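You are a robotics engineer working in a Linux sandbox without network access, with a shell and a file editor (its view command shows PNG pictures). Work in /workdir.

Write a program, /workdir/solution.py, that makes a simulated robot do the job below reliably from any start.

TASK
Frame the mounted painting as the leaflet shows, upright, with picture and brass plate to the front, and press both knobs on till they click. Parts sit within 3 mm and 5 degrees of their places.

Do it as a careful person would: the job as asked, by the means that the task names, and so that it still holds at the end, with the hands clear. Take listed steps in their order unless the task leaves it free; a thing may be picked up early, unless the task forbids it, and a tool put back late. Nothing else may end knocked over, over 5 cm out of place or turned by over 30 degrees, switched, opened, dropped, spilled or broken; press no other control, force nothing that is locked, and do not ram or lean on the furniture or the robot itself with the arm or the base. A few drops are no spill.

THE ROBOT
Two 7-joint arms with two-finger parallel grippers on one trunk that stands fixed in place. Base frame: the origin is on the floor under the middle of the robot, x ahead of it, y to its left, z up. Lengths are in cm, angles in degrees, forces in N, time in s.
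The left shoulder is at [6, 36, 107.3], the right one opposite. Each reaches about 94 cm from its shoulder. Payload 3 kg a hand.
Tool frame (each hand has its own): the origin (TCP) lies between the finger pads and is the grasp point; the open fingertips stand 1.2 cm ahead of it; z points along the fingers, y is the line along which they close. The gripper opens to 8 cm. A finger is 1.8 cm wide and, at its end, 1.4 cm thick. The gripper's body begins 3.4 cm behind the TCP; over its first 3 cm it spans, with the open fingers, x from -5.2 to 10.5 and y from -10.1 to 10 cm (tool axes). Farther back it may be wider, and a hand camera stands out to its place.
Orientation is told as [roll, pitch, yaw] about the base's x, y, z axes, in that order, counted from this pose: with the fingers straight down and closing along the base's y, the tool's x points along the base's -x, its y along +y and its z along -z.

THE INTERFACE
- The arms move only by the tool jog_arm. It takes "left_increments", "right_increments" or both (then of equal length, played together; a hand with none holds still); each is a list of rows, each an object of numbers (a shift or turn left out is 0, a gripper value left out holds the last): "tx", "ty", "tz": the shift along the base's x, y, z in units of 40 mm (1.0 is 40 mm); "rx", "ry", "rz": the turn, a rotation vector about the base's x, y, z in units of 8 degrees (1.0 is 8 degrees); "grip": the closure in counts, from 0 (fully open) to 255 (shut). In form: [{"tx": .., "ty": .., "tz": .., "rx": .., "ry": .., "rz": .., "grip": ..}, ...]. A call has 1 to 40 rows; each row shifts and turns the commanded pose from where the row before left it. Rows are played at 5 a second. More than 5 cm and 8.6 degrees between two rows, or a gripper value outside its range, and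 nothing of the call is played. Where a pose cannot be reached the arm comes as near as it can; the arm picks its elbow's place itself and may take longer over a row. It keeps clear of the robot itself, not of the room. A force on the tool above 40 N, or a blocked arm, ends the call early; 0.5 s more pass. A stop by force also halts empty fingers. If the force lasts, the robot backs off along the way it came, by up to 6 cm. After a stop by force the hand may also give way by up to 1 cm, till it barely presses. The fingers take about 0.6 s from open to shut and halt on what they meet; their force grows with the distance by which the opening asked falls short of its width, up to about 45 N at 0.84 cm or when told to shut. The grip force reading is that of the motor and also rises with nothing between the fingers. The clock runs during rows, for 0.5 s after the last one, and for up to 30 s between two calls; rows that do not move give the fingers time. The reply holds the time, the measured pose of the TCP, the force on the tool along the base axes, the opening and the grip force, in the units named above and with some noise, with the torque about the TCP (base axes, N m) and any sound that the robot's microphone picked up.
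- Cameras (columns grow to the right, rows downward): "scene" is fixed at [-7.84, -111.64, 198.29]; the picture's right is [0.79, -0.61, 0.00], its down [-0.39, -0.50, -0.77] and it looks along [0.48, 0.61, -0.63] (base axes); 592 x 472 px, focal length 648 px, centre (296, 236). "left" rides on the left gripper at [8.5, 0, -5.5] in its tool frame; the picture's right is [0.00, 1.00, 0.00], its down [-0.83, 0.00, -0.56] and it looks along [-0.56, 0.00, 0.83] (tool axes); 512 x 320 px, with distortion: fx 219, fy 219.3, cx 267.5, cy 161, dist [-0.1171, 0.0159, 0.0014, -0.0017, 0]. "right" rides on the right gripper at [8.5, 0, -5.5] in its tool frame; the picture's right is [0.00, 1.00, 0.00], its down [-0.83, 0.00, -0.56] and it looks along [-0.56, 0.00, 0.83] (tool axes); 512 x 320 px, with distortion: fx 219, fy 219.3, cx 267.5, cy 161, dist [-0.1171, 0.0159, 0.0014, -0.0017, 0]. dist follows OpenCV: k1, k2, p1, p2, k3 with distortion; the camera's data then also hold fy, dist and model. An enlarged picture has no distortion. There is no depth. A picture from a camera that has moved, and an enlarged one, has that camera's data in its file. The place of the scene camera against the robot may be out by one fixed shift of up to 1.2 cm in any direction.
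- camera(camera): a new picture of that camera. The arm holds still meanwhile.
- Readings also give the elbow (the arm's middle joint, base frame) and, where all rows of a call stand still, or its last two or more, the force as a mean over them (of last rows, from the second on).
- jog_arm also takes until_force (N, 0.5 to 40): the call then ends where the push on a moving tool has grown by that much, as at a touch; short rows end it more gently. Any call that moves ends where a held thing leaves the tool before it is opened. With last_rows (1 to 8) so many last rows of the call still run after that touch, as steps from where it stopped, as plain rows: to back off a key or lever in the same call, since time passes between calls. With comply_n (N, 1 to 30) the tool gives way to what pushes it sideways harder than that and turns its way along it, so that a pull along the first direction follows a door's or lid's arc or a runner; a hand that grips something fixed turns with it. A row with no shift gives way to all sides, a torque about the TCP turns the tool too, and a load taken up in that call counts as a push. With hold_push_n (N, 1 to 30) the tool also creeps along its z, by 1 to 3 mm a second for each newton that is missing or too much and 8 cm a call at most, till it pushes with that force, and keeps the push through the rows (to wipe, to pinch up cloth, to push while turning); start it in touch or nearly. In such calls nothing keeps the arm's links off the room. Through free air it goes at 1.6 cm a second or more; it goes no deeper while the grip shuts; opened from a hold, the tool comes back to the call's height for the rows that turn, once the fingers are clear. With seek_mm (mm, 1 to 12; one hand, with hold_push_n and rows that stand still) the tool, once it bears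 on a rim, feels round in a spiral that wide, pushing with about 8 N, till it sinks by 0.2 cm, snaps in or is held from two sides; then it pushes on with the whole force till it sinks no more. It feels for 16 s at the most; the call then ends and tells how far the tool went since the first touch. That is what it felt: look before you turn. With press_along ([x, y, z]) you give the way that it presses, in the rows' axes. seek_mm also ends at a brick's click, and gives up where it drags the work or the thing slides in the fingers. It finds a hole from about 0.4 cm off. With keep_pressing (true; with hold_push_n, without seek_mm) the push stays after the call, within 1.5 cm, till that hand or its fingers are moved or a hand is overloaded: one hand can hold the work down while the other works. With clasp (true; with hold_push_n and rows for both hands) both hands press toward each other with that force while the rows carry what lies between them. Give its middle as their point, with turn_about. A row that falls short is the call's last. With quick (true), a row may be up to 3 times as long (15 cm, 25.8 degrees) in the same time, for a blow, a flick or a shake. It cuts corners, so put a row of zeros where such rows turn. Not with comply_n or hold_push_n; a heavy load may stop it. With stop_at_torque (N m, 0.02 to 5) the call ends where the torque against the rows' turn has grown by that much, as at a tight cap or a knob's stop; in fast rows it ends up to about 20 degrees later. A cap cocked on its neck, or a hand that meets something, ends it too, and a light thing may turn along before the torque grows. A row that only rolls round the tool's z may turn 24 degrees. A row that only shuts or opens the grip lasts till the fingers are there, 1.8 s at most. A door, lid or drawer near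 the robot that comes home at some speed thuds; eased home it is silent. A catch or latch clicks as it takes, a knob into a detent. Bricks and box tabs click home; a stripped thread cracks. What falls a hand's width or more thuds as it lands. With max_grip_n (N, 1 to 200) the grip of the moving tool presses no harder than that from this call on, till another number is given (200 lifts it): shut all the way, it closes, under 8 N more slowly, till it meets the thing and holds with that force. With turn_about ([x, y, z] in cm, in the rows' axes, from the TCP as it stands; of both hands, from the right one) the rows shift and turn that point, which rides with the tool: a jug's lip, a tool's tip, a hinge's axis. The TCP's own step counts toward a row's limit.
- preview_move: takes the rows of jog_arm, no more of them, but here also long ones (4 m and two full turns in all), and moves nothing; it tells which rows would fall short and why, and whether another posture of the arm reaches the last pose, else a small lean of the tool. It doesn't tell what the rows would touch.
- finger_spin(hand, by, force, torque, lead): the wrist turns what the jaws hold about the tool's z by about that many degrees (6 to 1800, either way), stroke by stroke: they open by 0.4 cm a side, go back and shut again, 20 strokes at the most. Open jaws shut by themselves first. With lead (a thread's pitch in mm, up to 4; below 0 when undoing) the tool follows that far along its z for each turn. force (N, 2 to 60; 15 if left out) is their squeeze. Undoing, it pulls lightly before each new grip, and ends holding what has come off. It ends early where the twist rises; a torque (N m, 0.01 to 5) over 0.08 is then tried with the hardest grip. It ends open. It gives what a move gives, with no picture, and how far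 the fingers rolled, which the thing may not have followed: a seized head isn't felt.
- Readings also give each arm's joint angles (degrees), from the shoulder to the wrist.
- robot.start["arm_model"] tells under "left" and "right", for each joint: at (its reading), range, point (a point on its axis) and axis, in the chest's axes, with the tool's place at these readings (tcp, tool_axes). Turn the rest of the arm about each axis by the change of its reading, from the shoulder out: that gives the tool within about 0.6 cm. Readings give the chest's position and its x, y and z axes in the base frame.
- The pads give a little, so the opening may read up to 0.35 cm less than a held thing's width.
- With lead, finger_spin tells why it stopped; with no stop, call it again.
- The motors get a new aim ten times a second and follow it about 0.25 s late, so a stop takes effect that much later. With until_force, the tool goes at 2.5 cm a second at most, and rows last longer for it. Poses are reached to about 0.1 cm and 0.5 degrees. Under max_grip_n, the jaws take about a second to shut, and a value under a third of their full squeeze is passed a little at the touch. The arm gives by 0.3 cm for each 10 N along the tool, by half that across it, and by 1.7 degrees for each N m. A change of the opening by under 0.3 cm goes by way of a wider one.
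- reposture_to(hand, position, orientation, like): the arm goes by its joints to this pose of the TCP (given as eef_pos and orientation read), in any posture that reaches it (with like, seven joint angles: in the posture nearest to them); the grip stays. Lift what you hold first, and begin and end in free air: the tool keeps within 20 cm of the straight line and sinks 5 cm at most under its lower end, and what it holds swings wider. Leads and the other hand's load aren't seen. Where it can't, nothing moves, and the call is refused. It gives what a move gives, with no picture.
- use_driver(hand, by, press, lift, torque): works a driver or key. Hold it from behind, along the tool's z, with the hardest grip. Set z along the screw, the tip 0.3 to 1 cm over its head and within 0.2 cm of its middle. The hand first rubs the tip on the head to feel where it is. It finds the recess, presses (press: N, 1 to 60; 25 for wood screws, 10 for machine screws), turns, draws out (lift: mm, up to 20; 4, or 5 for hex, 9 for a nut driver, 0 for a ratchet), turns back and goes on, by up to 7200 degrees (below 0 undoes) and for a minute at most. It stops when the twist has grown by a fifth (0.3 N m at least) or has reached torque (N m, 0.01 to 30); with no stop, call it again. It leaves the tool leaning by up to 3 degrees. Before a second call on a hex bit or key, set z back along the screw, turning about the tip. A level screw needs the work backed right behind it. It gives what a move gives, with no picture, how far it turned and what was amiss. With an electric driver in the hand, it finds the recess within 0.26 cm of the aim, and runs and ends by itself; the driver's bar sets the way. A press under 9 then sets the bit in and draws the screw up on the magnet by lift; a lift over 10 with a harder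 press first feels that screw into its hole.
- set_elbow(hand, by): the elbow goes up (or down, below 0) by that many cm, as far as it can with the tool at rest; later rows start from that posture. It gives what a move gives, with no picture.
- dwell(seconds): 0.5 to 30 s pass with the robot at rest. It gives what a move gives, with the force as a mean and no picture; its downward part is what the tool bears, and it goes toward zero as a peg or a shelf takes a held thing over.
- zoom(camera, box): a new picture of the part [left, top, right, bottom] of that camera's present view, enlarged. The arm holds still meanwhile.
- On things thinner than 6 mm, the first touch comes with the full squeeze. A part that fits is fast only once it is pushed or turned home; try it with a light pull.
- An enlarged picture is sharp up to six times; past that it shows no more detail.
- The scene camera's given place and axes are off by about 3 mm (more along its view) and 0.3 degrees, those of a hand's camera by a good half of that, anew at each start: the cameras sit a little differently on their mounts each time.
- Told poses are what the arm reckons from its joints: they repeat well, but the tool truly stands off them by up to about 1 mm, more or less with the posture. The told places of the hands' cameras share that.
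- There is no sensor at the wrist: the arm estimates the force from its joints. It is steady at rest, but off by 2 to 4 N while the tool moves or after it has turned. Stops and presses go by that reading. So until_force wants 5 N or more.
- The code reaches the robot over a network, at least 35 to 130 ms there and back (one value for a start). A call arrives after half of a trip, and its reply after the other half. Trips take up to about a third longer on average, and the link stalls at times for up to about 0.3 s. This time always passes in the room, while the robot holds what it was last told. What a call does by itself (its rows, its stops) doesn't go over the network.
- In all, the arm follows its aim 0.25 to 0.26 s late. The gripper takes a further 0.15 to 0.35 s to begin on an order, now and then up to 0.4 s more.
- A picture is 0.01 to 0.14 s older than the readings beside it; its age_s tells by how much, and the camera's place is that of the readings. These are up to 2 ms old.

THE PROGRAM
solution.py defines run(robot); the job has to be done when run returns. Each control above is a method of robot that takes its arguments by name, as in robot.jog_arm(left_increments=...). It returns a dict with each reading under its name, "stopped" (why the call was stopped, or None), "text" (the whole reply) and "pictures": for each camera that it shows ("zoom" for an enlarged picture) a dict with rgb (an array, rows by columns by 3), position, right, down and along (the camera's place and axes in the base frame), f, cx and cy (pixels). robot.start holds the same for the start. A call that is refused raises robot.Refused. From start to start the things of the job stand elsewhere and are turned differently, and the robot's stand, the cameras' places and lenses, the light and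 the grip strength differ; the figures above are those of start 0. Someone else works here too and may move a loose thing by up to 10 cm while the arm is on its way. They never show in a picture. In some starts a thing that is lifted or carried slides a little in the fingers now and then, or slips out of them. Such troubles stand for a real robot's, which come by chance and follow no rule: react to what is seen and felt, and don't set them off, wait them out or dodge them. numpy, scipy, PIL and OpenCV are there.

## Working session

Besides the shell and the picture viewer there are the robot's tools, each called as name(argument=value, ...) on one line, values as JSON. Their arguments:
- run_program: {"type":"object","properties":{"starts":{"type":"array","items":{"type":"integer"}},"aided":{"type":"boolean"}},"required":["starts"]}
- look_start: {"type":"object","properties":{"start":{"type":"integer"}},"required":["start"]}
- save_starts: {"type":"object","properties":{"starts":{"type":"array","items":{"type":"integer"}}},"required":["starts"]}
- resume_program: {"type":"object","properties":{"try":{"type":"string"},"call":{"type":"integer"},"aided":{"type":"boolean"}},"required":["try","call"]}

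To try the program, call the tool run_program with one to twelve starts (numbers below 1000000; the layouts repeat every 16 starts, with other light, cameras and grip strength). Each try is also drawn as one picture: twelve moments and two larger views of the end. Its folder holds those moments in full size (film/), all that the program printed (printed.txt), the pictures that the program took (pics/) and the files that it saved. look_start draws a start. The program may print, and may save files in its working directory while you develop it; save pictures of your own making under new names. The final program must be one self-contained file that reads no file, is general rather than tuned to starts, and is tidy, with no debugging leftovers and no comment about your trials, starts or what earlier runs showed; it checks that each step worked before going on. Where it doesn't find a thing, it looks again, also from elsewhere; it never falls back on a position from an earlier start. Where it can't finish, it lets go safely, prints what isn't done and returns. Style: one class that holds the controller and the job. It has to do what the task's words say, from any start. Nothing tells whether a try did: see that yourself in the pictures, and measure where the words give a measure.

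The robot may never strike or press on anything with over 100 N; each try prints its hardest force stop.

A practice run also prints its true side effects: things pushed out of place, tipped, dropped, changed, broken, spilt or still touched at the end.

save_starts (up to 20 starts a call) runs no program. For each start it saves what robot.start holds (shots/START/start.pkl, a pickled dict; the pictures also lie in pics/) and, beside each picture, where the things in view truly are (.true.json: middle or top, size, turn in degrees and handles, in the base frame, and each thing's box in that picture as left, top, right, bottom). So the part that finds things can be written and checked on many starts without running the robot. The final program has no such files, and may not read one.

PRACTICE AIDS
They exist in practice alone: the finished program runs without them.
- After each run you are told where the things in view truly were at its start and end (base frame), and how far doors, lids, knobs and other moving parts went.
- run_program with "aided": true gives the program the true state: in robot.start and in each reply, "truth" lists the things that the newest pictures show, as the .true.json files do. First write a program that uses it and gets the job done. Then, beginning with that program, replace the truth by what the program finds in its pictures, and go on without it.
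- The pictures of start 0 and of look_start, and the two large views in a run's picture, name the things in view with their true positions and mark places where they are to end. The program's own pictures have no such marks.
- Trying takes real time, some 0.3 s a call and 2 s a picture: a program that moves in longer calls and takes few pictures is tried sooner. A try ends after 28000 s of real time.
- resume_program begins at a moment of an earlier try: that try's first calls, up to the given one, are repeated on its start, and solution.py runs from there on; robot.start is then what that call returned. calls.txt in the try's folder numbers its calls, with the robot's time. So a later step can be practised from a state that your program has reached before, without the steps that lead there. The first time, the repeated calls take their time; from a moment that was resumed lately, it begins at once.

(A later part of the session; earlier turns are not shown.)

View /tmp/a.png

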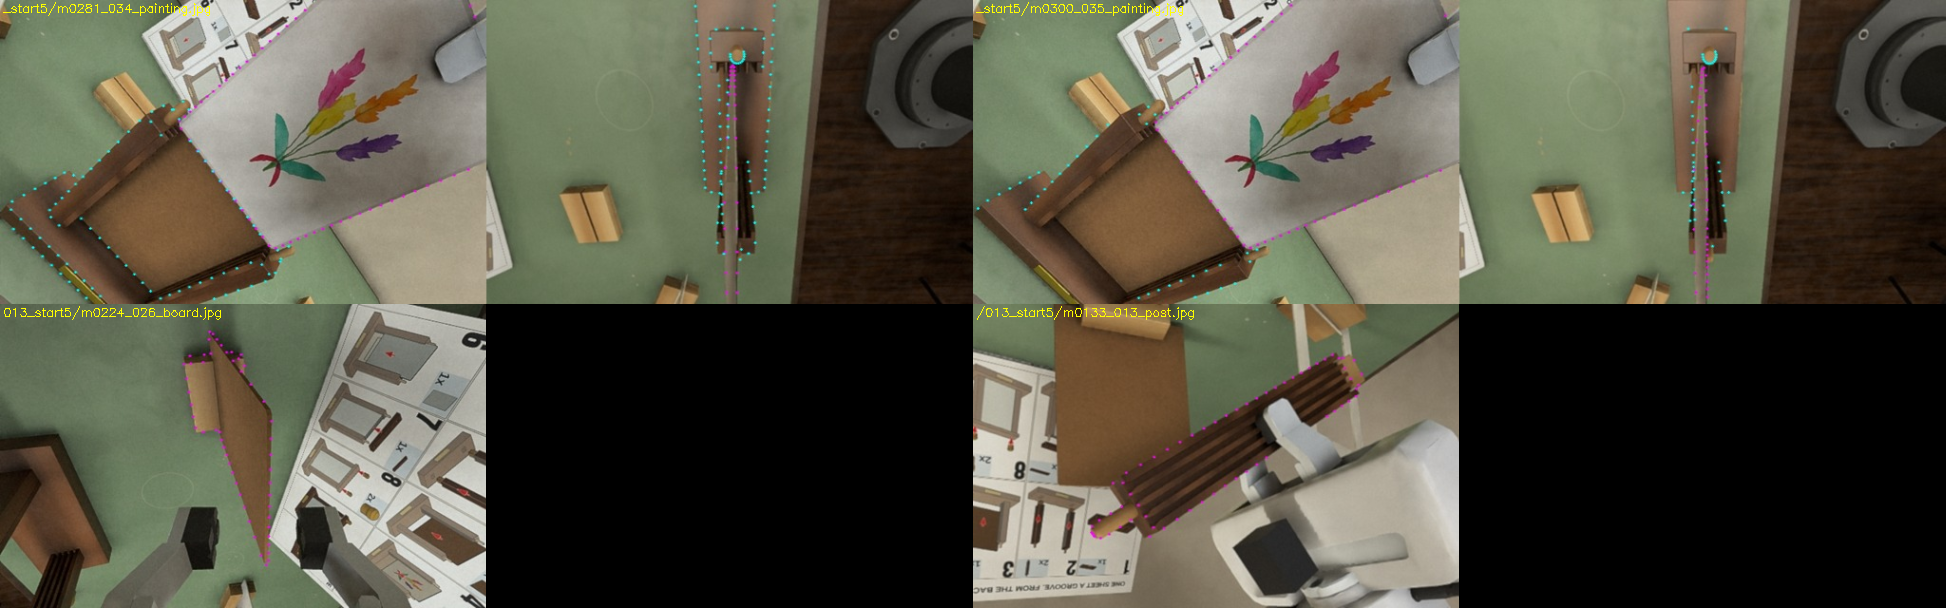

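View /workdir/runs/013_start5/film.png

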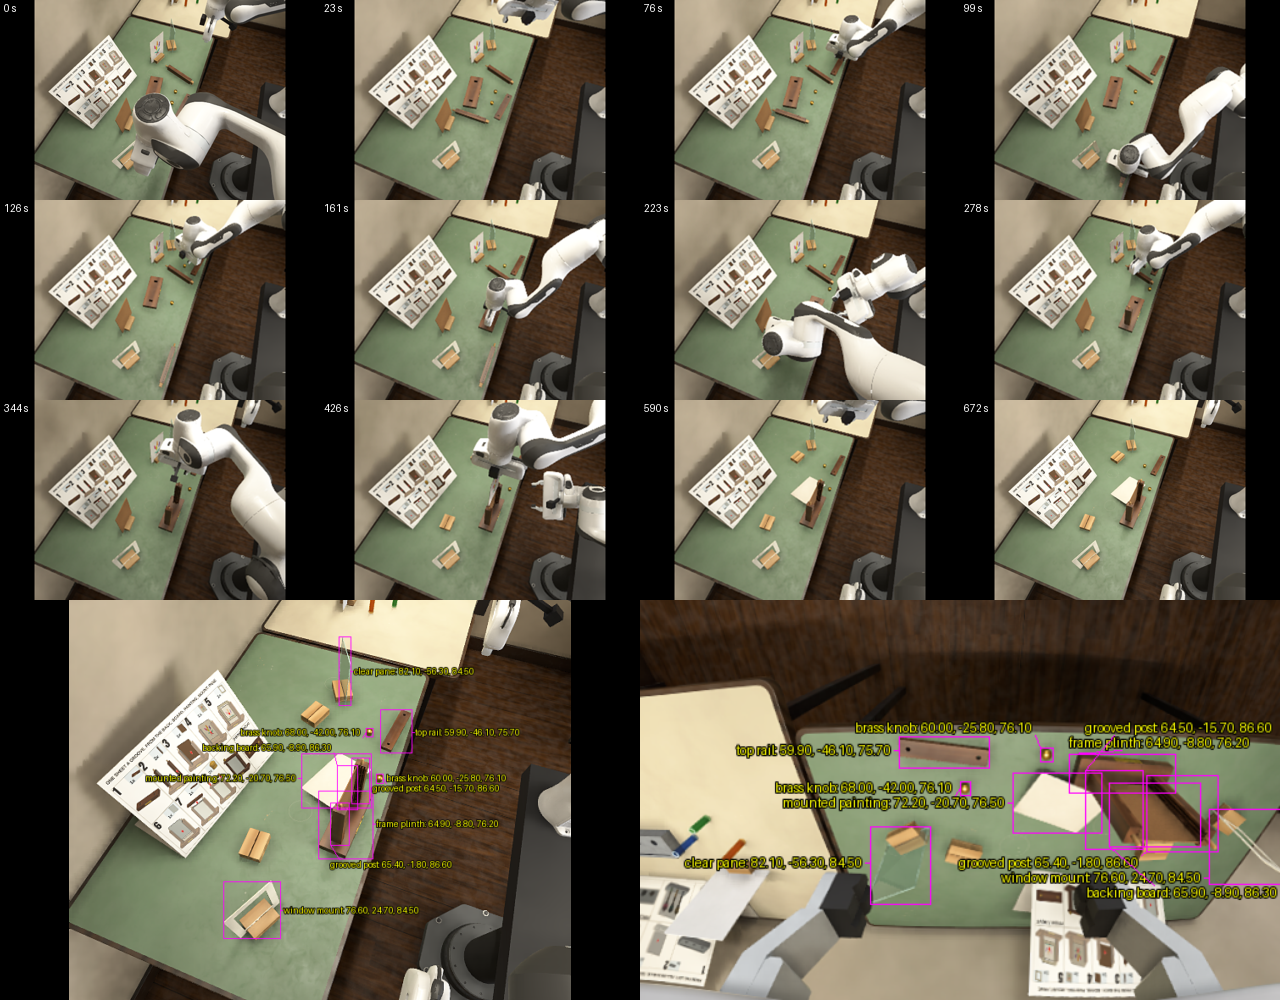

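```bash
cd /workdir/dev; wc -l *.py; cat build.sh; cat geo.py
```

```text
    62 base0.py
  1055 ctl.py
   904 ctl_v1.py
    80 dbg.py
    37 e1.py
    32 e2.py
    15 e3.py
    27 e4.py
     4 e_survey.py
    82 fake.py
   566 geo.py
    22 grv.py
    13 mf.py
     9 ov.py
    18 see1.py
    20 see2.py
    15 sv.py
    13 tl.py
    21 tl2.py
    38 why.py
    17 why2.py
  3050 total
cd /workdir/dev; cat geo.py ctl.py $1 $2 > ../solution.py; python3 -m py_compile ../solution.py
"""Frames a painting with two arms: plinth, posts, four sheets, rail and knobs."""
import itertools
from types import SimpleNamespace

import cv2
import numpy as np
from scipy.spatial.transform import Rotation

# Lengths are in cm and angles in degrees. A pose is a 4 x 4 matrix; a box is a
# pair (pose of its middle, half sizes).
HANDS = ("left", "right")
OTHER = {"left": "right", "right": "left"}
SIDE = {"left": 1, "right": -1}
X, Y, Z = np.eye(3)


def shift(x=0.0, y=0.0, z=0.0):
    pose = np.eye(4)
    pose[:3, 3] = x if np.ndim(x) else (x, y, z)
    return pose


def turn(axis, degrees):
    pose = np.eye(4)
    pose[:3, :3] = Rotation.from_rotvec(np.asarray(axis) * degrees, degrees=True).as_matrix()
    return pose


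def placed(x, y, z, yaw=0.0):
    return shift(x, y, z) @ turn(Z, yaw)


def inverse(pose):
    back = np.eye(4)
    back[:3, :3] = pose[:3, :3].T
    back[:3, 3] = -pose[:3, :3].T @ pose[:3, 3]
    return back


def apply(pose, points):
    return np.asarray(points, float) @ pose[:3, :3].T + pose[:3, 3]


def unit(v):
    return v / np.maximum(np.linalg.norm(v, axis=-1, keepdims=True), 1e-9)


def difference(a, b):
    """Shift and turn (rotation vector, base axes) that lead from pose a to pose b."""
    spin = Rotation.from_matrix(b[:3, :3] @ a[:3, :3].T).as_rotvec(degrees=True)
    return b[:3, 3] - a[:3, 3], spin


def distance(a, b):
    return tuple(float(np.linalg.norm(d)) for d in difference(a, b))


def between(a, b, share):
    step, spin = difference(a, b)
    pose = turn(spin, share) @ a
    pose[:3, 3] = a[:3, 3] + step * share
    return pose


def yaw_of(pose):
    return float(np.degrees(np.arctan2(pose[1, 0], pose[0, 0])))


def box(low, high):
    low, high = np.array(low, float), np.array(high, float)
    return shift((low + high) / 2), np.abs(high - low) / 2


def moved(pose, boxes):
    return [(pose @ middle, half) for middle, half in boxes]


def stacked(boxes):
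    return np.array([b[0] for b in boxes]), np.array([b[1] for b in boxes])


def gaps(poses_a, halves_a, poses_b, halves_b):
    """For pairs of boxes, a lower bound of their distance (below 0: they overlap)."""
    ra, rb = poses_a[:, :3, :3], poses_b[:, :3, :3]
    r = np.einsum("nki,nkj->nij", ra, rb)
    t = np.einsum("nki,nk->ni", ra, poses_b[:, :3, 3] - poses_a[:, :3, 3])
    size = np.abs(r)
    out_a = np.abs(t) - halves_a - np.einsum("nij,nj->ni", size, halves_b)
    out_b = np.abs(np.einsum("nij,ni->nj", r, t)) - halves_b - np.einsum("nij,ni->nj", size, halves_a)
    gap = np.maximum(out_a.max(1), out_b.max(1))
    for out in (out_a, out_b):
        gap = np.where(gap > 0, np.maximum(gap, np.linalg.norm(np.maximum(out, 0), axis=1)), gap)
    for i, j in itertools.product(range(3), repeat=2):
        i1, i2, j1, j2 = (i + 1) % 3, (i + 2) % 3, (j + 1) % 3, (j + 2) % 3
        length = np.sqrt(np.maximum(1 - r[:, i, j] ** 2, 1e-9))
        apart = (np.abs(t[:, i2] * r[:, i1, j] - t[:, i1] * r[:, i2, j])
                 - halves_a[:, i1] * size[:, i2, j] - halves_a[:, i2] * size[:, i1, j]
                 - halves_b[:, j1] * size[:, i, j2] - halves_b[:, j2] * size[:, i, j1])
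        gap = np.where(length > 0.05, np.maximum(gap, apart / length), gap)
    return gap


def clearance(poses, halves, obstacles, far=8.0):
    """Least gap to the obstacles for each of N sets of boxes (poses: N x B x 4 x 4)."""
    least = np.full(len(poses), far)
    if obstacles:
        others, other_halves = stacked(obstacles)
        local = np.einsum("oki,nbok->nboi", others[:, :3, :3], poses[:, :, None, :3, 3] - others[:, :3, 3])
        outside = np.linalg.norm(np.maximum(np.abs(local) - other_halves, 0), axis=-1)
        n, b, o = np.nonzero(outside - np.linalg.norm(halves, axis=1)[:, None] < far)
        if len(n):
            np.minimum.at(least, n, gaps(poses[n, b], halves[b], others[o], other_halves[o]))
    return least


def box_clearance(frames, boxes, obstacles):
    """Least gap to the obstacles of a rigid set of boxes at each of the frames."""
    middles, halves = stacked(boxes)
    return clearance(np.array(frames)[:, None] @ middles, halves, obstacles)


# ---------------------------------------------------------------- the robot

DOWN = turn(Y, 180)
CAMERA = shift(8.5, 0, -5.5) @ turn(Y, -34.1) @ turn(Z, 90)
PALM = [box((-2.8, -10.5, -6.0), (2.8, 10.5, -3.2)), box((-3.5, -10.6, -10.5), (3.5, 10.6, -6.0)),
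        box((7.0, -2.0, -8.8), (11.3, 2.0, -4.2)), box((3, -1, -10.5), (8, 1, -6)),
        box((-5.6, -2.6, -9.0), (-2, 2.6, -4.1)), box((-5, -5, -16), (5, 5, -10.5))]
PEDESTAL = box((-40, -60, 0), (24, 60, 76))
SHOULDER = {hand: box((-8, 24 * SIDE[hand], 70), (17, 48 * SIDE[hand], 116)) for hand in HANDS}
ARM_LENGTH, WRIST_OFFSET, FLANGE = 71.7, 8.8, 20.7
EASY_POSTURE = np.array([15.0, 10, 5, 110, 0, 70, -45])


def finger_boxes(opening):
    half = opening / 2
    return [box((-0.95, side * a, low), (0.95, side * b, high)) for side in (1, -1)
            for a, b, low, high in ((half, half + 1.45, -0.9, 1.2), (half + 0.3, half + 2.7, -3.4, -0.9))]


def tool_pose(position, orientation):
    pose = shift(np.array(position))
    pose[:3, :3] = Rotation.from_euler("xyz", orientation, degrees=True).as_matrix() @ DOWN[:3, :3]
    return pose


def arm_chain(reading, hand):
    """The arm's joint axes and link boxes in the base frame, at the model's joint angles."""
    model = reading["arm_model"][hand]
    chest = shift(np.array(reading["chest position"]))
    chest[:3, :3] = np.array(reading["chest axes"]).T
    points, axes = apply(chest, model["point"]), unit(np.array(model["axis"]) @ chest[:3, :3].T)
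    tool = shift(np.array(model["tcp"]))
    tool[:3, :3] = Rotation.from_matrix(np.array(model["tool_axes"]).T).as_matrix()
    tool = chest @ tool

    def frame(origin, z, y):
        pose = shift(origin)
        y = unit(y - z * (y @ z))
        pose[:3, :3] = np.c_[np.cross(y, z), y, z]
        return pose

    reach = tool[:3, 2]
    upper = frame(points[1], unit(points[3] - points[1]), axes[3])
    fore = frame(points[4], axes[4] * np.sign(axes[4] @ (points[3] - points[4])), axes[5])
    wrist = frame(points[4], reach, np.cross(reach, tool[:3, 3] - points[4]))
    links = [(2, upper, box((-7, -10, 20), (7, 10, 39))),
             (4, fore, box((-6, -6, 16), (6, 6, 42))),
             (4, fore, box((-5.5, -6.5, -5.5), (5.5, 13.5, 18))),
             (5, wrist, box((-5.5, -5.5, -5.5), (13.8, 5.5, 6))),
             (6, tool @ turn(Z, 45), box((-3.3, -9.3, -16), (3.3, 0, -10.7)))]
    return SimpleNamespace(at=np.array(model["at"]), limits=np.array(model["range"]), points=points, axes=axes,
                           tool=tool, links=[(j, pose @ b[0], b[1]) for j, pose, b in links])


def forward(chain, angles):
    """For N postures: how each of the seven links has moved (N x 7 x 4 x 4)."""
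    change = np.radians(np.atleast_2d(angles) - chain.at)
    skew = np.cross(np.eye(3)[None], chain.axes[:, None])
    spins = np.eye(3) + np.sin(change)[..., None, None] * skew + (1 - np.cos(change))[..., None, None] * (skew @ skew)
    frames = np.zeros(change.shape + (4, 4))
    frames[..., :3, :3], frames[..., 3, 3] = spins, 1
    frames[..., :3, 3] = chain.points - (spins @ chain.points[..., None])[..., 0]
    for j in range(1, 7):
        frames[:, j] = frames[:, j - 1] @ frames[:, j]
    return frames


def arm_boxes(chain, angles, carried):
    """For N postures: the poses and half sizes of the arm's boxes and of those that the tool carries."""
    frames = forward(chain, angles)
    links = chain.links + [(6, chain.tool @ middle, half) for middle, half in carried]
    return (frames[:, [link[0] for link in links]] @ np.array([link[1] for link in links]),
            np.array([link[2] for link in links]))


def solve_postures(chain, poses, seeds, rounds=45, relax=0.25):
    """Joint angles that put the tool at each pose, and whether each was reached."""
    angles = np.array(seeds, float)
    low, high = chain.limits[:, 0] + 9, chain.limits[:, 1] - 9
    low[3] = 38
    middle, span = (low + high) / 2, (high - low) / 2
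    for left in range(rounds, -1, -1):
        frames = forward(chain, angles)
        tool = frames[:, 6] @ chain.tool
        spin = Rotation.from_matrix(poses[:, :3, :3] @ tool[:, :3, :3].transpose(0, 2, 1)).as_rotvec()
        error = np.c_[(poses[:, :3, 3] - tool[:, :3, 3]) / 40, spin]
        size = np.linalg.norm(error, axis=1, keepdims=True)
        if left == 0:
            return angles, size[:, 0] < 0.003
        axes = (frames[..., :3, :3] @ chain.axes[..., None])[..., 0]
        points = (frames[..., :3, :3] @ chain.points[..., None])[..., 0] + frames[..., :3, 3]
        jacobian = np.concatenate([np.cross(axes, tool[:, None, :3, 3] - points) / 40, axes], axis=2)
        normal = jacobian.transpose(0, 2, 1) @ jacobian + (1e-4 + 0.02 * size[..., None]) * np.eye(6)
        pull = -((angles - middle) / span) ** 7 - np.radians(angles - EASY_POSTURE) * [0.2, 0, 0.4, 0, 0, 0, 0]
        pull *= relax if left > 6 else 0
        rest = error * np.minimum(1, 0.4 / np.maximum(size, 1e-9)) - (pull[:, None] @ jacobian)[:, 0]
        step = pull + (jacobian @ np.linalg.solve(normal, rest[..., None]))[..., 0]
        angles = np.clip(angles + np.degrees(step), low, high)


def posture_cost(chain, angles):
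    """How near to the joints' ends, how stretched and how twisted the postures are."""
    room = np.minimum(angles - chain.limits[:, 0], chain.limits[:, 1] - angles)
    room[..., 3] = np.minimum(room[..., 3], angles[..., 3] - 30)
    twist = ((angles - EASY_POSTURE) / [120, 400, 90, 400, 130, 400, 400]) ** 2
    return (np.maximum(1 - room / 40, 0) ** 2).sum(-1) * 3 + twist.sum(-1)


# ---------------------------------------------------------------- the parts

def box_edges(middle, half, sharp=True):
    """Rows of: both ends of an edge, the normals of its two faces, and 1 if it shows as a crease."""
    rows = []
    for axis, a, b in itertools.product(range(3), (-1, 1), (-1, 1)):
        along, first, second = np.roll(middle[:3, :3].T, -axis, 0)
        sizes = np.roll(half, -axis)
        centre = middle[:3, 3] + a * sizes[1] * first + b * sizes[2] * second
        rows.append(np.r_[centre - sizes[0] * along, centre + sizes[0] * along, a * first, b * second, sharp])
    return rows


def rim_edges(corners, normal):
    return [np.r_[a, b, normal, normal, 1] for a, b in zip(corners, np.roll(corners, -1, 0))]


def circle(radius, y, z, count=20):
    angle = np.linspace(0, 2 * np.pi, count, endpoint=False)
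    return np.c_[radius * np.cos(angle), y + radius * np.sin(angle), np.full(count, z)]


def turned_edges(profile):
    """Edges of a body turned about z from (radius, z) pairs; they show only on its outline."""
    rings = np.array([circle(radius, 0, z) for radius, z in profile])
    ahead = np.roll(rings, -1, 1)
    normals = unit(np.cross(ahead[:-1] + ahead[1:] - rings[:-1] - rings[1:], rings[1:] - rings[:-1]))
    rows = []
    for i, k in itertools.product(range(len(profile) - 1), range(rings.shape[1])):
        rows.append(np.r_[rings[i, k], rings[i + 1, k], normals[i, k], normals[i, k - 1], 0])
        if i:
            rows.append(np.r_[rings[i, k], ahead[i, k], normals[i, k], normals[i - 1, k], 0])
    return rows


def rectangle(half_x, half_y, y, z):
    return np.array([(-half_x, y - half_y, z), (half_x, y - half_y, z), (half_x, y + half_y, z), (-half_x, y + half_y, z)])


# A part's axes are those it has in the finished frame: x to the back, z up. A post's
# grooves face its +y. The plinth's origin is on its top, every other part's at its foot.
SOCKET_Y, PLINTH_HEIGHT = 6.9, 2.4
POST_HEIGHT, TENON, DOWEL = 18.0, 1.8, 2.2
SHEET_WIDTH, SHEET_HEIGHT, SLOT_FLOOR = 12.7, 17.8, 0.6
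RAIL_HEIGHT, KNOB_HEIGHT = 1.4, 2.2
GROOVE_X = {"board": 0.99, "painting": 0.33, "mount": -0.33, "pane": -0.99}


def make_shapes():
    def shape(boxes, edges):
        return SimpleNamespace(boxes=boxes, edges=np.array(edges))

    plinth = box((-4, -10.5, -PLINTH_HEIGHT), (4, 10.5, 0))
    sockets = [e for y in (SOCKET_Y, -SOCKET_Y) for e in rim_edges(rectangle(1.14, 0.74, y, 0), Z)]
    post = box((-1.6, -1.1, 0), (1.6, 1.1, POST_HEIGHT))
    tenon = box((-1.1, -0.7, -TENON), (1.1, 0.7, 0))
    tip = POST_HEIGHT + DOWEL
    dowel = turned_edges([(0.4, POST_HEIGHT), (0.4, tip - 0.25), (0.28, tip), (0.01, tip)])
    unbroken = [e for e in box_edges(*post) if not (e[1] > 0 and e[4] > 0 and e[2] == e[5])]
    rail = box((-1.8, -8.8, 0), (1.8, 8.8, RAIL_HEIGHT))
    holes = [e for y in (SOCKET_Y, -SOCKET_Y) for e in rim_edges(circle(0.5, y, RAIL_HEIGHT, 12), Z)]
    knob = [(0.01, 0), (0.9, 0), (0.9, 1.1), (1.1, 1.5), (1.1, 1.75), (0.85, 2.0), (0.45, 2.16), (0.01, KNOB_HEIGHT)]
    block = box((-3, -4, 0), (3, 4, 2.6))
    page = box((-0.1, -21, 0), (0.1, 21, 30.5))
    leaflet = moved(turn(Y, 30), [page, box((0.3, -21, 0), (24, 21, 30))])
    shapes = {
        "plinth": shape([plinth], box_edges(*plinth) + sockets),
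        "post": shape([post, tenon, box((-0.3, -0.3, POST_HEIGHT), (0.3, 0.3, tip))],
                      unbroken + [e for e in box_edges(*tenon) if min(e[2], e[5]) < -1] + dowel),
        "rail": shape([rail], box_edges(*rail) + holes),
        "knob": shape([box((-1.0, -1.0, 0), (1.0, 1.0, KNOB_HEIGHT))], turned_edges(knob)),
        "block": shape([block], box_edges(*block)),
        "leaflet": shape(leaflet, box_edges(*leaflet[0], sharp=False)),
    }
    for name in GROOVE_X:
        half = 0.15 if name == "board" else 0.1
        sheet = box((-half, -SHEET_WIDTH / 2, 0), (half, SHEET_WIDTH / 2, SHEET_HEIGHT))
        shapes[name] = shape([sheet], box_edges(*sheet, sharp=False))
    return shapes


SHAPES = make_shapes()


def resting_poses(kind):
    """The ways in which a part can rest on the table, each with the size of its footprint."""
    if kind == "leaflet":
        return [(shift(-4), np.array([8, 42.0]))]
    if kind == "knob":
        return [(np.eye(4), np.array([1.5, 1.5]))]
    turns = [np.eye(4)]
    if kind == "post":
        turns = [turn(Y, end) @ turn(Z, face) for end in (90, -90) for face in (0, 90)]
    middle, half = SHAPES[kind].boxes[0]
    sizes = [2 * np.abs(spin[:3, :3]) @ half for spin in turns]
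    return [(shift(0, 0, size[2] / 2) @ spin @ inverse(middle), size[:2]) for spin, size in zip(turns, sizes)]


def new_part(kind, pose):
    return SimpleNamespace(kind=kind, pose=pose, holder=None, in_hand=None, seat=None, block=None)


def boxes_of(parts):
    return [b for part in parts for b in moved(part.pose, SHAPES[part.kind].boxes)]


def corners_of(boxes):
    signs = np.array(list(itertools.product((-1, 1), repeat=3)))
    return np.concatenate([apply(middle, signs * half) for middle, half in boxes])


def middle_of(part):
    return (part.pose @ SHAPES[part.kind].boxes[0][0])[:3, 3]


# ---------------------------------------------------------------- seeing

CELL = 0.25


def project(view, points):
    local = (points - view.pose[:3, 3]) @ view.pose[:3, :3]
    return local[..., :2] / np.maximum(local[..., 2:], 0.1) * view.focal + view.centre


def in_picture(view, pixels, border=0):
    return ((pixels > border) & (pixels < np.array(view.rgb.shape[1::-1]) - 1 - border)).all(-1)


def sample(image, pixels):
    flat = pixels.reshape(-1, pixels.shape[-2], 2).astype(np.float32)
    values = cv2.remap(image, flat, None, cv2.INTER_LINEAR, borderMode=cv2.BORDER_REPLICATE)
    return values.reshape(pixels.shape[:-1] + image.shape[2:])


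def hidden(eye, points, boxes, grow=0.0):
    """Which of the points lie behind one of the boxes as seen from the eye."""
    if not boxes or not len(points):
        return np.zeros(len(points), bool)
    poses, halves = stacked(boxes)
    halves = (halves + grow)[:, None]
    start = np.einsum("bki,bk->bi", poses[:, :3, :3], eye - poses[:, :3, 3])[:, None]
    ray = (points - eye) @ poses[:, :3, :3]
    ray[np.abs(ray) < 1e-9] = 1e-9
    a, b = (-halves - start) / ray, (halves - start) / ray
    enter, leave = np.minimum(a, b).max(-1), np.maximum(a, b).min(-1)
    return ((enter < leave) & (enter > 0) & (enter < 1)).any(0)


def edge_points(view, group, others, spacing=7.0):
    """Points on the visible edges of a group of parts, with the edges' directions and numbers."""
    eye = view.pose[:3, 3]
    ends, seen = [], []
    for part in group:
        edges = SHAPES[part.kind].edges
        sight = unit(apply(inverse(part.pose), eye) - (edges[:, :3] + edges[:, 3:6]) / 2)
        first, second = (sight * edges[:, 6:9]).sum(1), (sight * edges[:, 9:12]).sum(1)
        seen.append((first * second <= 0) | ((edges[:, 12] > 0) & (np.minimum(first, second) > 0.12)))
        ends.append(apply(part.pose, edges[:, :6].reshape(-1, 2, 3)))
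    ends = np.concatenate(ends)[np.concatenate(seen)]
    length = np.linalg.norm(np.diff(project(view, ends), axis=1)[:, 0], axis=1)
    counts = np.where(length > 1.5, np.clip(length / spacing, 1, 120), 0).astype(int)
    number = np.repeat(np.arange(len(ends)), counts)
    share = (np.arange(len(number)) - (np.cumsum(counts) - counts)[number] + 0.5) / counts[number]
    along = (ends[:, 1] - ends[:, 0])[number]
    points = ends[number, 0] + share[:, None] * along
    keep = in_picture(view, project(view, points), 4) & ((points - eye) @ view.pose[:3, 2] > 3)
    solid = [p for p in group + others if p.kind != "pane"]
    keep[keep] = ~(hidden(eye, points[keep], boxes_of([p for p in solid if p.kind != "knob"]), -0.04)
                   | hidden(eye, points[keep], view.robot, 0.15))
    return points[keep], unit(along[keep]), number[keep]


def edge_normals(view, points, directions):
    pixels = project(view, points)
    tangent = unit(project(view, points + 0.01 * directions) - pixels + 1e-9)
    return pixels, tangent[..., ::-1] * [-1, 1]


def edge_offsets(view, pixels, normals, number, reach):
    """How far along its normal the likeliest picture edge lies from each pixel, and its strength."""
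    steps = np.arange(-reach - 2, reach + 2.1, 0.5)
    line = pixels[:, None] + steps[:, None] * normals[:, None]
    beside = 2 * (normals[:, ::-1] * [-1, 1])[:, None]
    profile = sum(sample(view.lab, line + k * beside) for k in (-1, 0, 1)) / 3
    slope = np.linalg.norm(profile[:, 2:] - profile[:, :-2], axis=-1)
    same = (number[1:] == number[:-1])[:, None]
    pooled = slope.copy()
    pooled[1:] += 0.5 * np.where(same, slope[:-1], slope[1:])
    pooled[:-1] += 0.5 * np.where(same, slope[1:], slope[:-1])
    pooled[[0, -1]] += 0.5 * slope[[0, -1]]
    before, here, after = pooled[:, :-2] / 2, pooled[:, 1:-1] / 2, pooled[:, 2:] / 2
    steps = steps[2:-2]
    merit = np.where((here > before) & (here >= after), here / (here + 3), 0) * np.exp(-0.7 * (steps / reach) ** 2)
    rows, best = np.arange(len(merit)), merit.argmax(1)
    before, here, after = before[rows, best], here[rows, best], after[rows, best]
    offsets = steps[best] + 0.25 * np.clip((after - before) / np.maximum(2 * here - before - after, 1e-6), -1, 1)
    return offsets, np.where(merit[rows, best] > 0, here, 0)


def edge_field(view, blur):
    """The picture's edges as a blurred field of doubled gradient angles."""
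    dx, dy = (cv2.Sobel(view.lab, cv2.CV_32F, k, 1 - k) / 8 for k in (1, 0))
    xx, yy, xy = (dx * dx).sum(-1), (dy * dy).sum(-1), (dx * dy).sum(-1)
    return cv2.GaussianBlur(np.dstack([xx - yy, 2 * xy]) / (xx + yy + 2.5)[..., None], (0, 0), blur)


def move_group(group, motion):
    for part in group:
        part.pose = motion @ part.pose


def search(views, group, others, motions, grain):
    """Moves the group by that one of the motions which lays its edges best on the pictures' edges."""
    scores = np.zeros(len(motions))
    for view in views:
        points, directions, _ = edge_points(view, group, others, 10.0)
        if len(points) < 5:
            continue
        field = edge_field(view, max(1.0, grain * view.focal / np.median(np.linalg.norm(points - view.pose[:3, 3], axis=1))))
        spins = motions[:, :3, :3].transpose(0, 2, 1)
        pixels, normals = edge_normals(view, points @ spins + motions[:, None, :3, 3], directions @ spins)
        doubled = np.stack([normals[..., 0] ** 2 - normals[..., 1] ** 2, 2 * normals[..., 0] * normals[..., 1]], -1)
        scores += ((sample(field, pixels) * doubled).sum(-1) * in_picture(view, pixels)).sum(1)
    move_group(group, motions[scores.argmax()])


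def plane_motions(frame, reach, step, swing, swing_step):
    """Shifts along a frame's x and y with turns about its z, as motions in the base frame."""
    offsets = np.arange(-reach, reach + 1e-6, step)
    shifts = np.array([shift(x, y) for x in offsets for y in offsets])
    turns = np.array([turn(Z, a) for a in np.arange(-swing, swing + 1e-6, swing_step)])
    return frame @ (shifts[:, None] @ turns).reshape(-1, 4, 4) @ inverse(frame)


def small_motion(vector):
    return shift(vector[:3]) @ turn(vector[3:6], np.degrees(1))


def fit(views, bodies, others, camera_slack=(0.0, 0.0, 0.0), reaches=(9, 6, 4, 3, 2.5, 2.5)):
    """Lays the edges of rigid groups of parts on the pictures' edges by least squares.

    A body is (group, frame, slack): how far the group may shift along and turn about the
    frame's axes. camera_slack tells how far each camera may shift, turn and change its focal
    length. Returns, for each body, the share of its edge points that lie on an edge and their
    number, and each camera's change.
    """
    cameras = sorted({view.camera for view in views})
    slack = [np.r_[body[2][:3], np.radians(body[2][3:])] for body in bodies]
    slack += [np.r_[[camera_slack[0]] * 3, [np.radians(camera_slack[1])] * 3, camera_slack[2]]] * len(cameras)
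    stiffness = 1 / np.maximum(np.concatenate(slack), 1e-6) ** 2
    total = np.zeros(len(stiffness))
    everything = [part for body in bodies for part in body[0]] + others
    for reach in reaches:
        rows, misses, weights, tallies = [], [], [], np.zeros((len(bodies), 2))
        for view, (b, (group, frame, _)) in itertools.product(views, enumerate(bodies)):
            rest = [part for part in everything if not any(part is member for member in group)]
            points, directions, number = edge_points(view, group, rest)
            if len(points) < 2:
                continue
            pixels, normals = edge_normals(view, points, directions)
            offsets, strength = edge_offsets(view, pixels, normals, number, reach)
            local = apply(inverse(view.pose), points)
            scale = view.focal / local[:, 2:]
            outward = ((pixels - view.centre) * normals).sum(1, keepdims=True)
            slope = np.c_[normals * scale, -outward / local[:, 2:]]
            in_frame = slope @ view.pose[:3, :3].T @ frame[:3, :3]
            row = np.zeros((len(points), len(total)))
            row[:, 6 * b:6 * b + 6] = np.c_[in_frame, np.cross(apply(inverse(frame), points), in_frame)]
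            first = 6 * len(bodies) + 7 * cameras.index(view.camera)
            row[:, first:first + 7] = np.c_[-slope, -np.cross(local, slope), outward]
            variance = (0.3 ** 2 + (0.02 * scale[:, 0]) ** 2) * np.maximum(1, np.bincount(number)[number] / 5)
            rows.append(row)
            misses.append(offsets)
            weights.append(np.clip(strength - 0.7, 0, 2.5) / 2.5 / variance)
            tallies[b] += ((strength > 1.0) & (np.abs(offsets) < np.maximum(1.5, 0.04 * scale[:, 0]))).sum(), len(points)
        if not rows:
            break
        rows, misses, weights = np.concatenate(rows), np.concatenate(misses), np.concatenate(weights)
        step = np.zeros(len(total))
        for width in (1.0, 0.5, 0.35, 0.3):
            weight = weights / (1 + ((misses - rows @ step) / (width * reach)) ** 2) ** 2
            step = np.linalg.solve(rows.T @ (rows * weight[:, None]) + np.diag(stiffness),
                                   rows.T @ (misses * weight) - stiffness * total)
        total += step
        for b, (group, frame, _) in enumerate(bodies):
            move_group(group, frame @ small_motion(step[6 * b:6 * b + 6]) @ inverse(frame))
        for view in views:
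            change = step[6 * len(bodies) + 7 * cameras.index(view.camera):][:7]
            view.pose, view.focal = view.pose @ small_motion(change), view.focal * (1 + change[6])
    matches = [(found / max(count, 1), int(count)) for found, count in tallies]
    return matches, dict(zip(cameras, total[6 * len(bodies):].reshape(-1, 7)))


def make_view(camera, picture, robot_boxes, error=np.eye(4), focal_scale=1.0):
    pose = shift(np.array(picture["position"]))
    pose[:3, :3] = Rotation.from_matrix(np.c_[picture["right"], picture["down"], picture["along"]]).as_matrix()
    view = SimpleNamespace(camera=camera, rgb=np.asarray(picture["rgb"]), pose=pose @ error, robot=robot_boxes,
                           focal=picture["f"] * focal_scale, centre=np.array([picture["cx"], picture["cy"]]) - 0.5)
    return develop(view)


def develop(view):
    smooth = cv2.GaussianBlur(view.rgb.astype(np.float32) / 255, (0, 0), 0.8)
    view.lab = cv2.cvtColor(smooth, cv2.COLOR_RGB2Lab) * np.float32([0.8, 1, 1])
    view.tint = np.log((smooth[..., 1:2] + 0.04) / (smooth[..., ::2] + 0.04))
    return view


def look_up(view, image, points):
    """The image's values where the points show, and which of the points are in the picture."""
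    pixels = project(view, points)
    column, row = (np.clip(pixels[..., k].round(), 0, image.shape[1 - k] - 1).astype(int) for k in (0, 1))
    return image[row, column], in_picture(view, pixels) & ((points - view.pose[:3, 3]) @ view.pose[:3, 2] > 1)


def lattice(middle, half, step):
    """Evenly spread points in a box."""
    axes = [np.linspace(-h, h, 2 * int(h / step) + 1) if h >= step else [0.0] for h in half]
    return apply(middle, np.stack(np.meshgrid(*axes, indexing="ij"), -1))


def footprint(plan, covered, size, yaws, ring=1.0):
    """How well, and where, a rectangle best fits a covered patch of a plan of the table."""
    centre, found = plan[len(plan) // 2, plan.shape[1] // 2], []
    inner, outer = (tuple(2 * int(s / CELL / 2) + 1 for s in size[::-1] + grow) for grow in (-0.2, 2 * ring + 0.5))
    share = np.prod(inner) / np.prod(outer)
    reach = np.linalg.norm(plan[0, 0] - centre)
    square = lattice(np.eye(4), (reach, reach, 0), CELL)[:, :, 0, :2].astype(np.float32)
    for yaw in yaws:
        spots = square @ turn(Z, yaw)[:2, :2].T.astype(np.float32) + np.float32(centre[:2])
        turned = sample(covered, (spots - np.float32(plan[0, 0, :2]))[..., ::-1] / CELL)
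        inside = cv2.blur(turned, inner)
        score = 3 * inside - 2 - (cv2.blur(turned, outer) - share * inside) / (1 - share)
        best = np.unravel_index(score.argmax(), score.shape)
        found.append((float(score[best]), placed(*spots[best], 0, yaw)))
    return max(found, key=lambda entry: entry[0])
```

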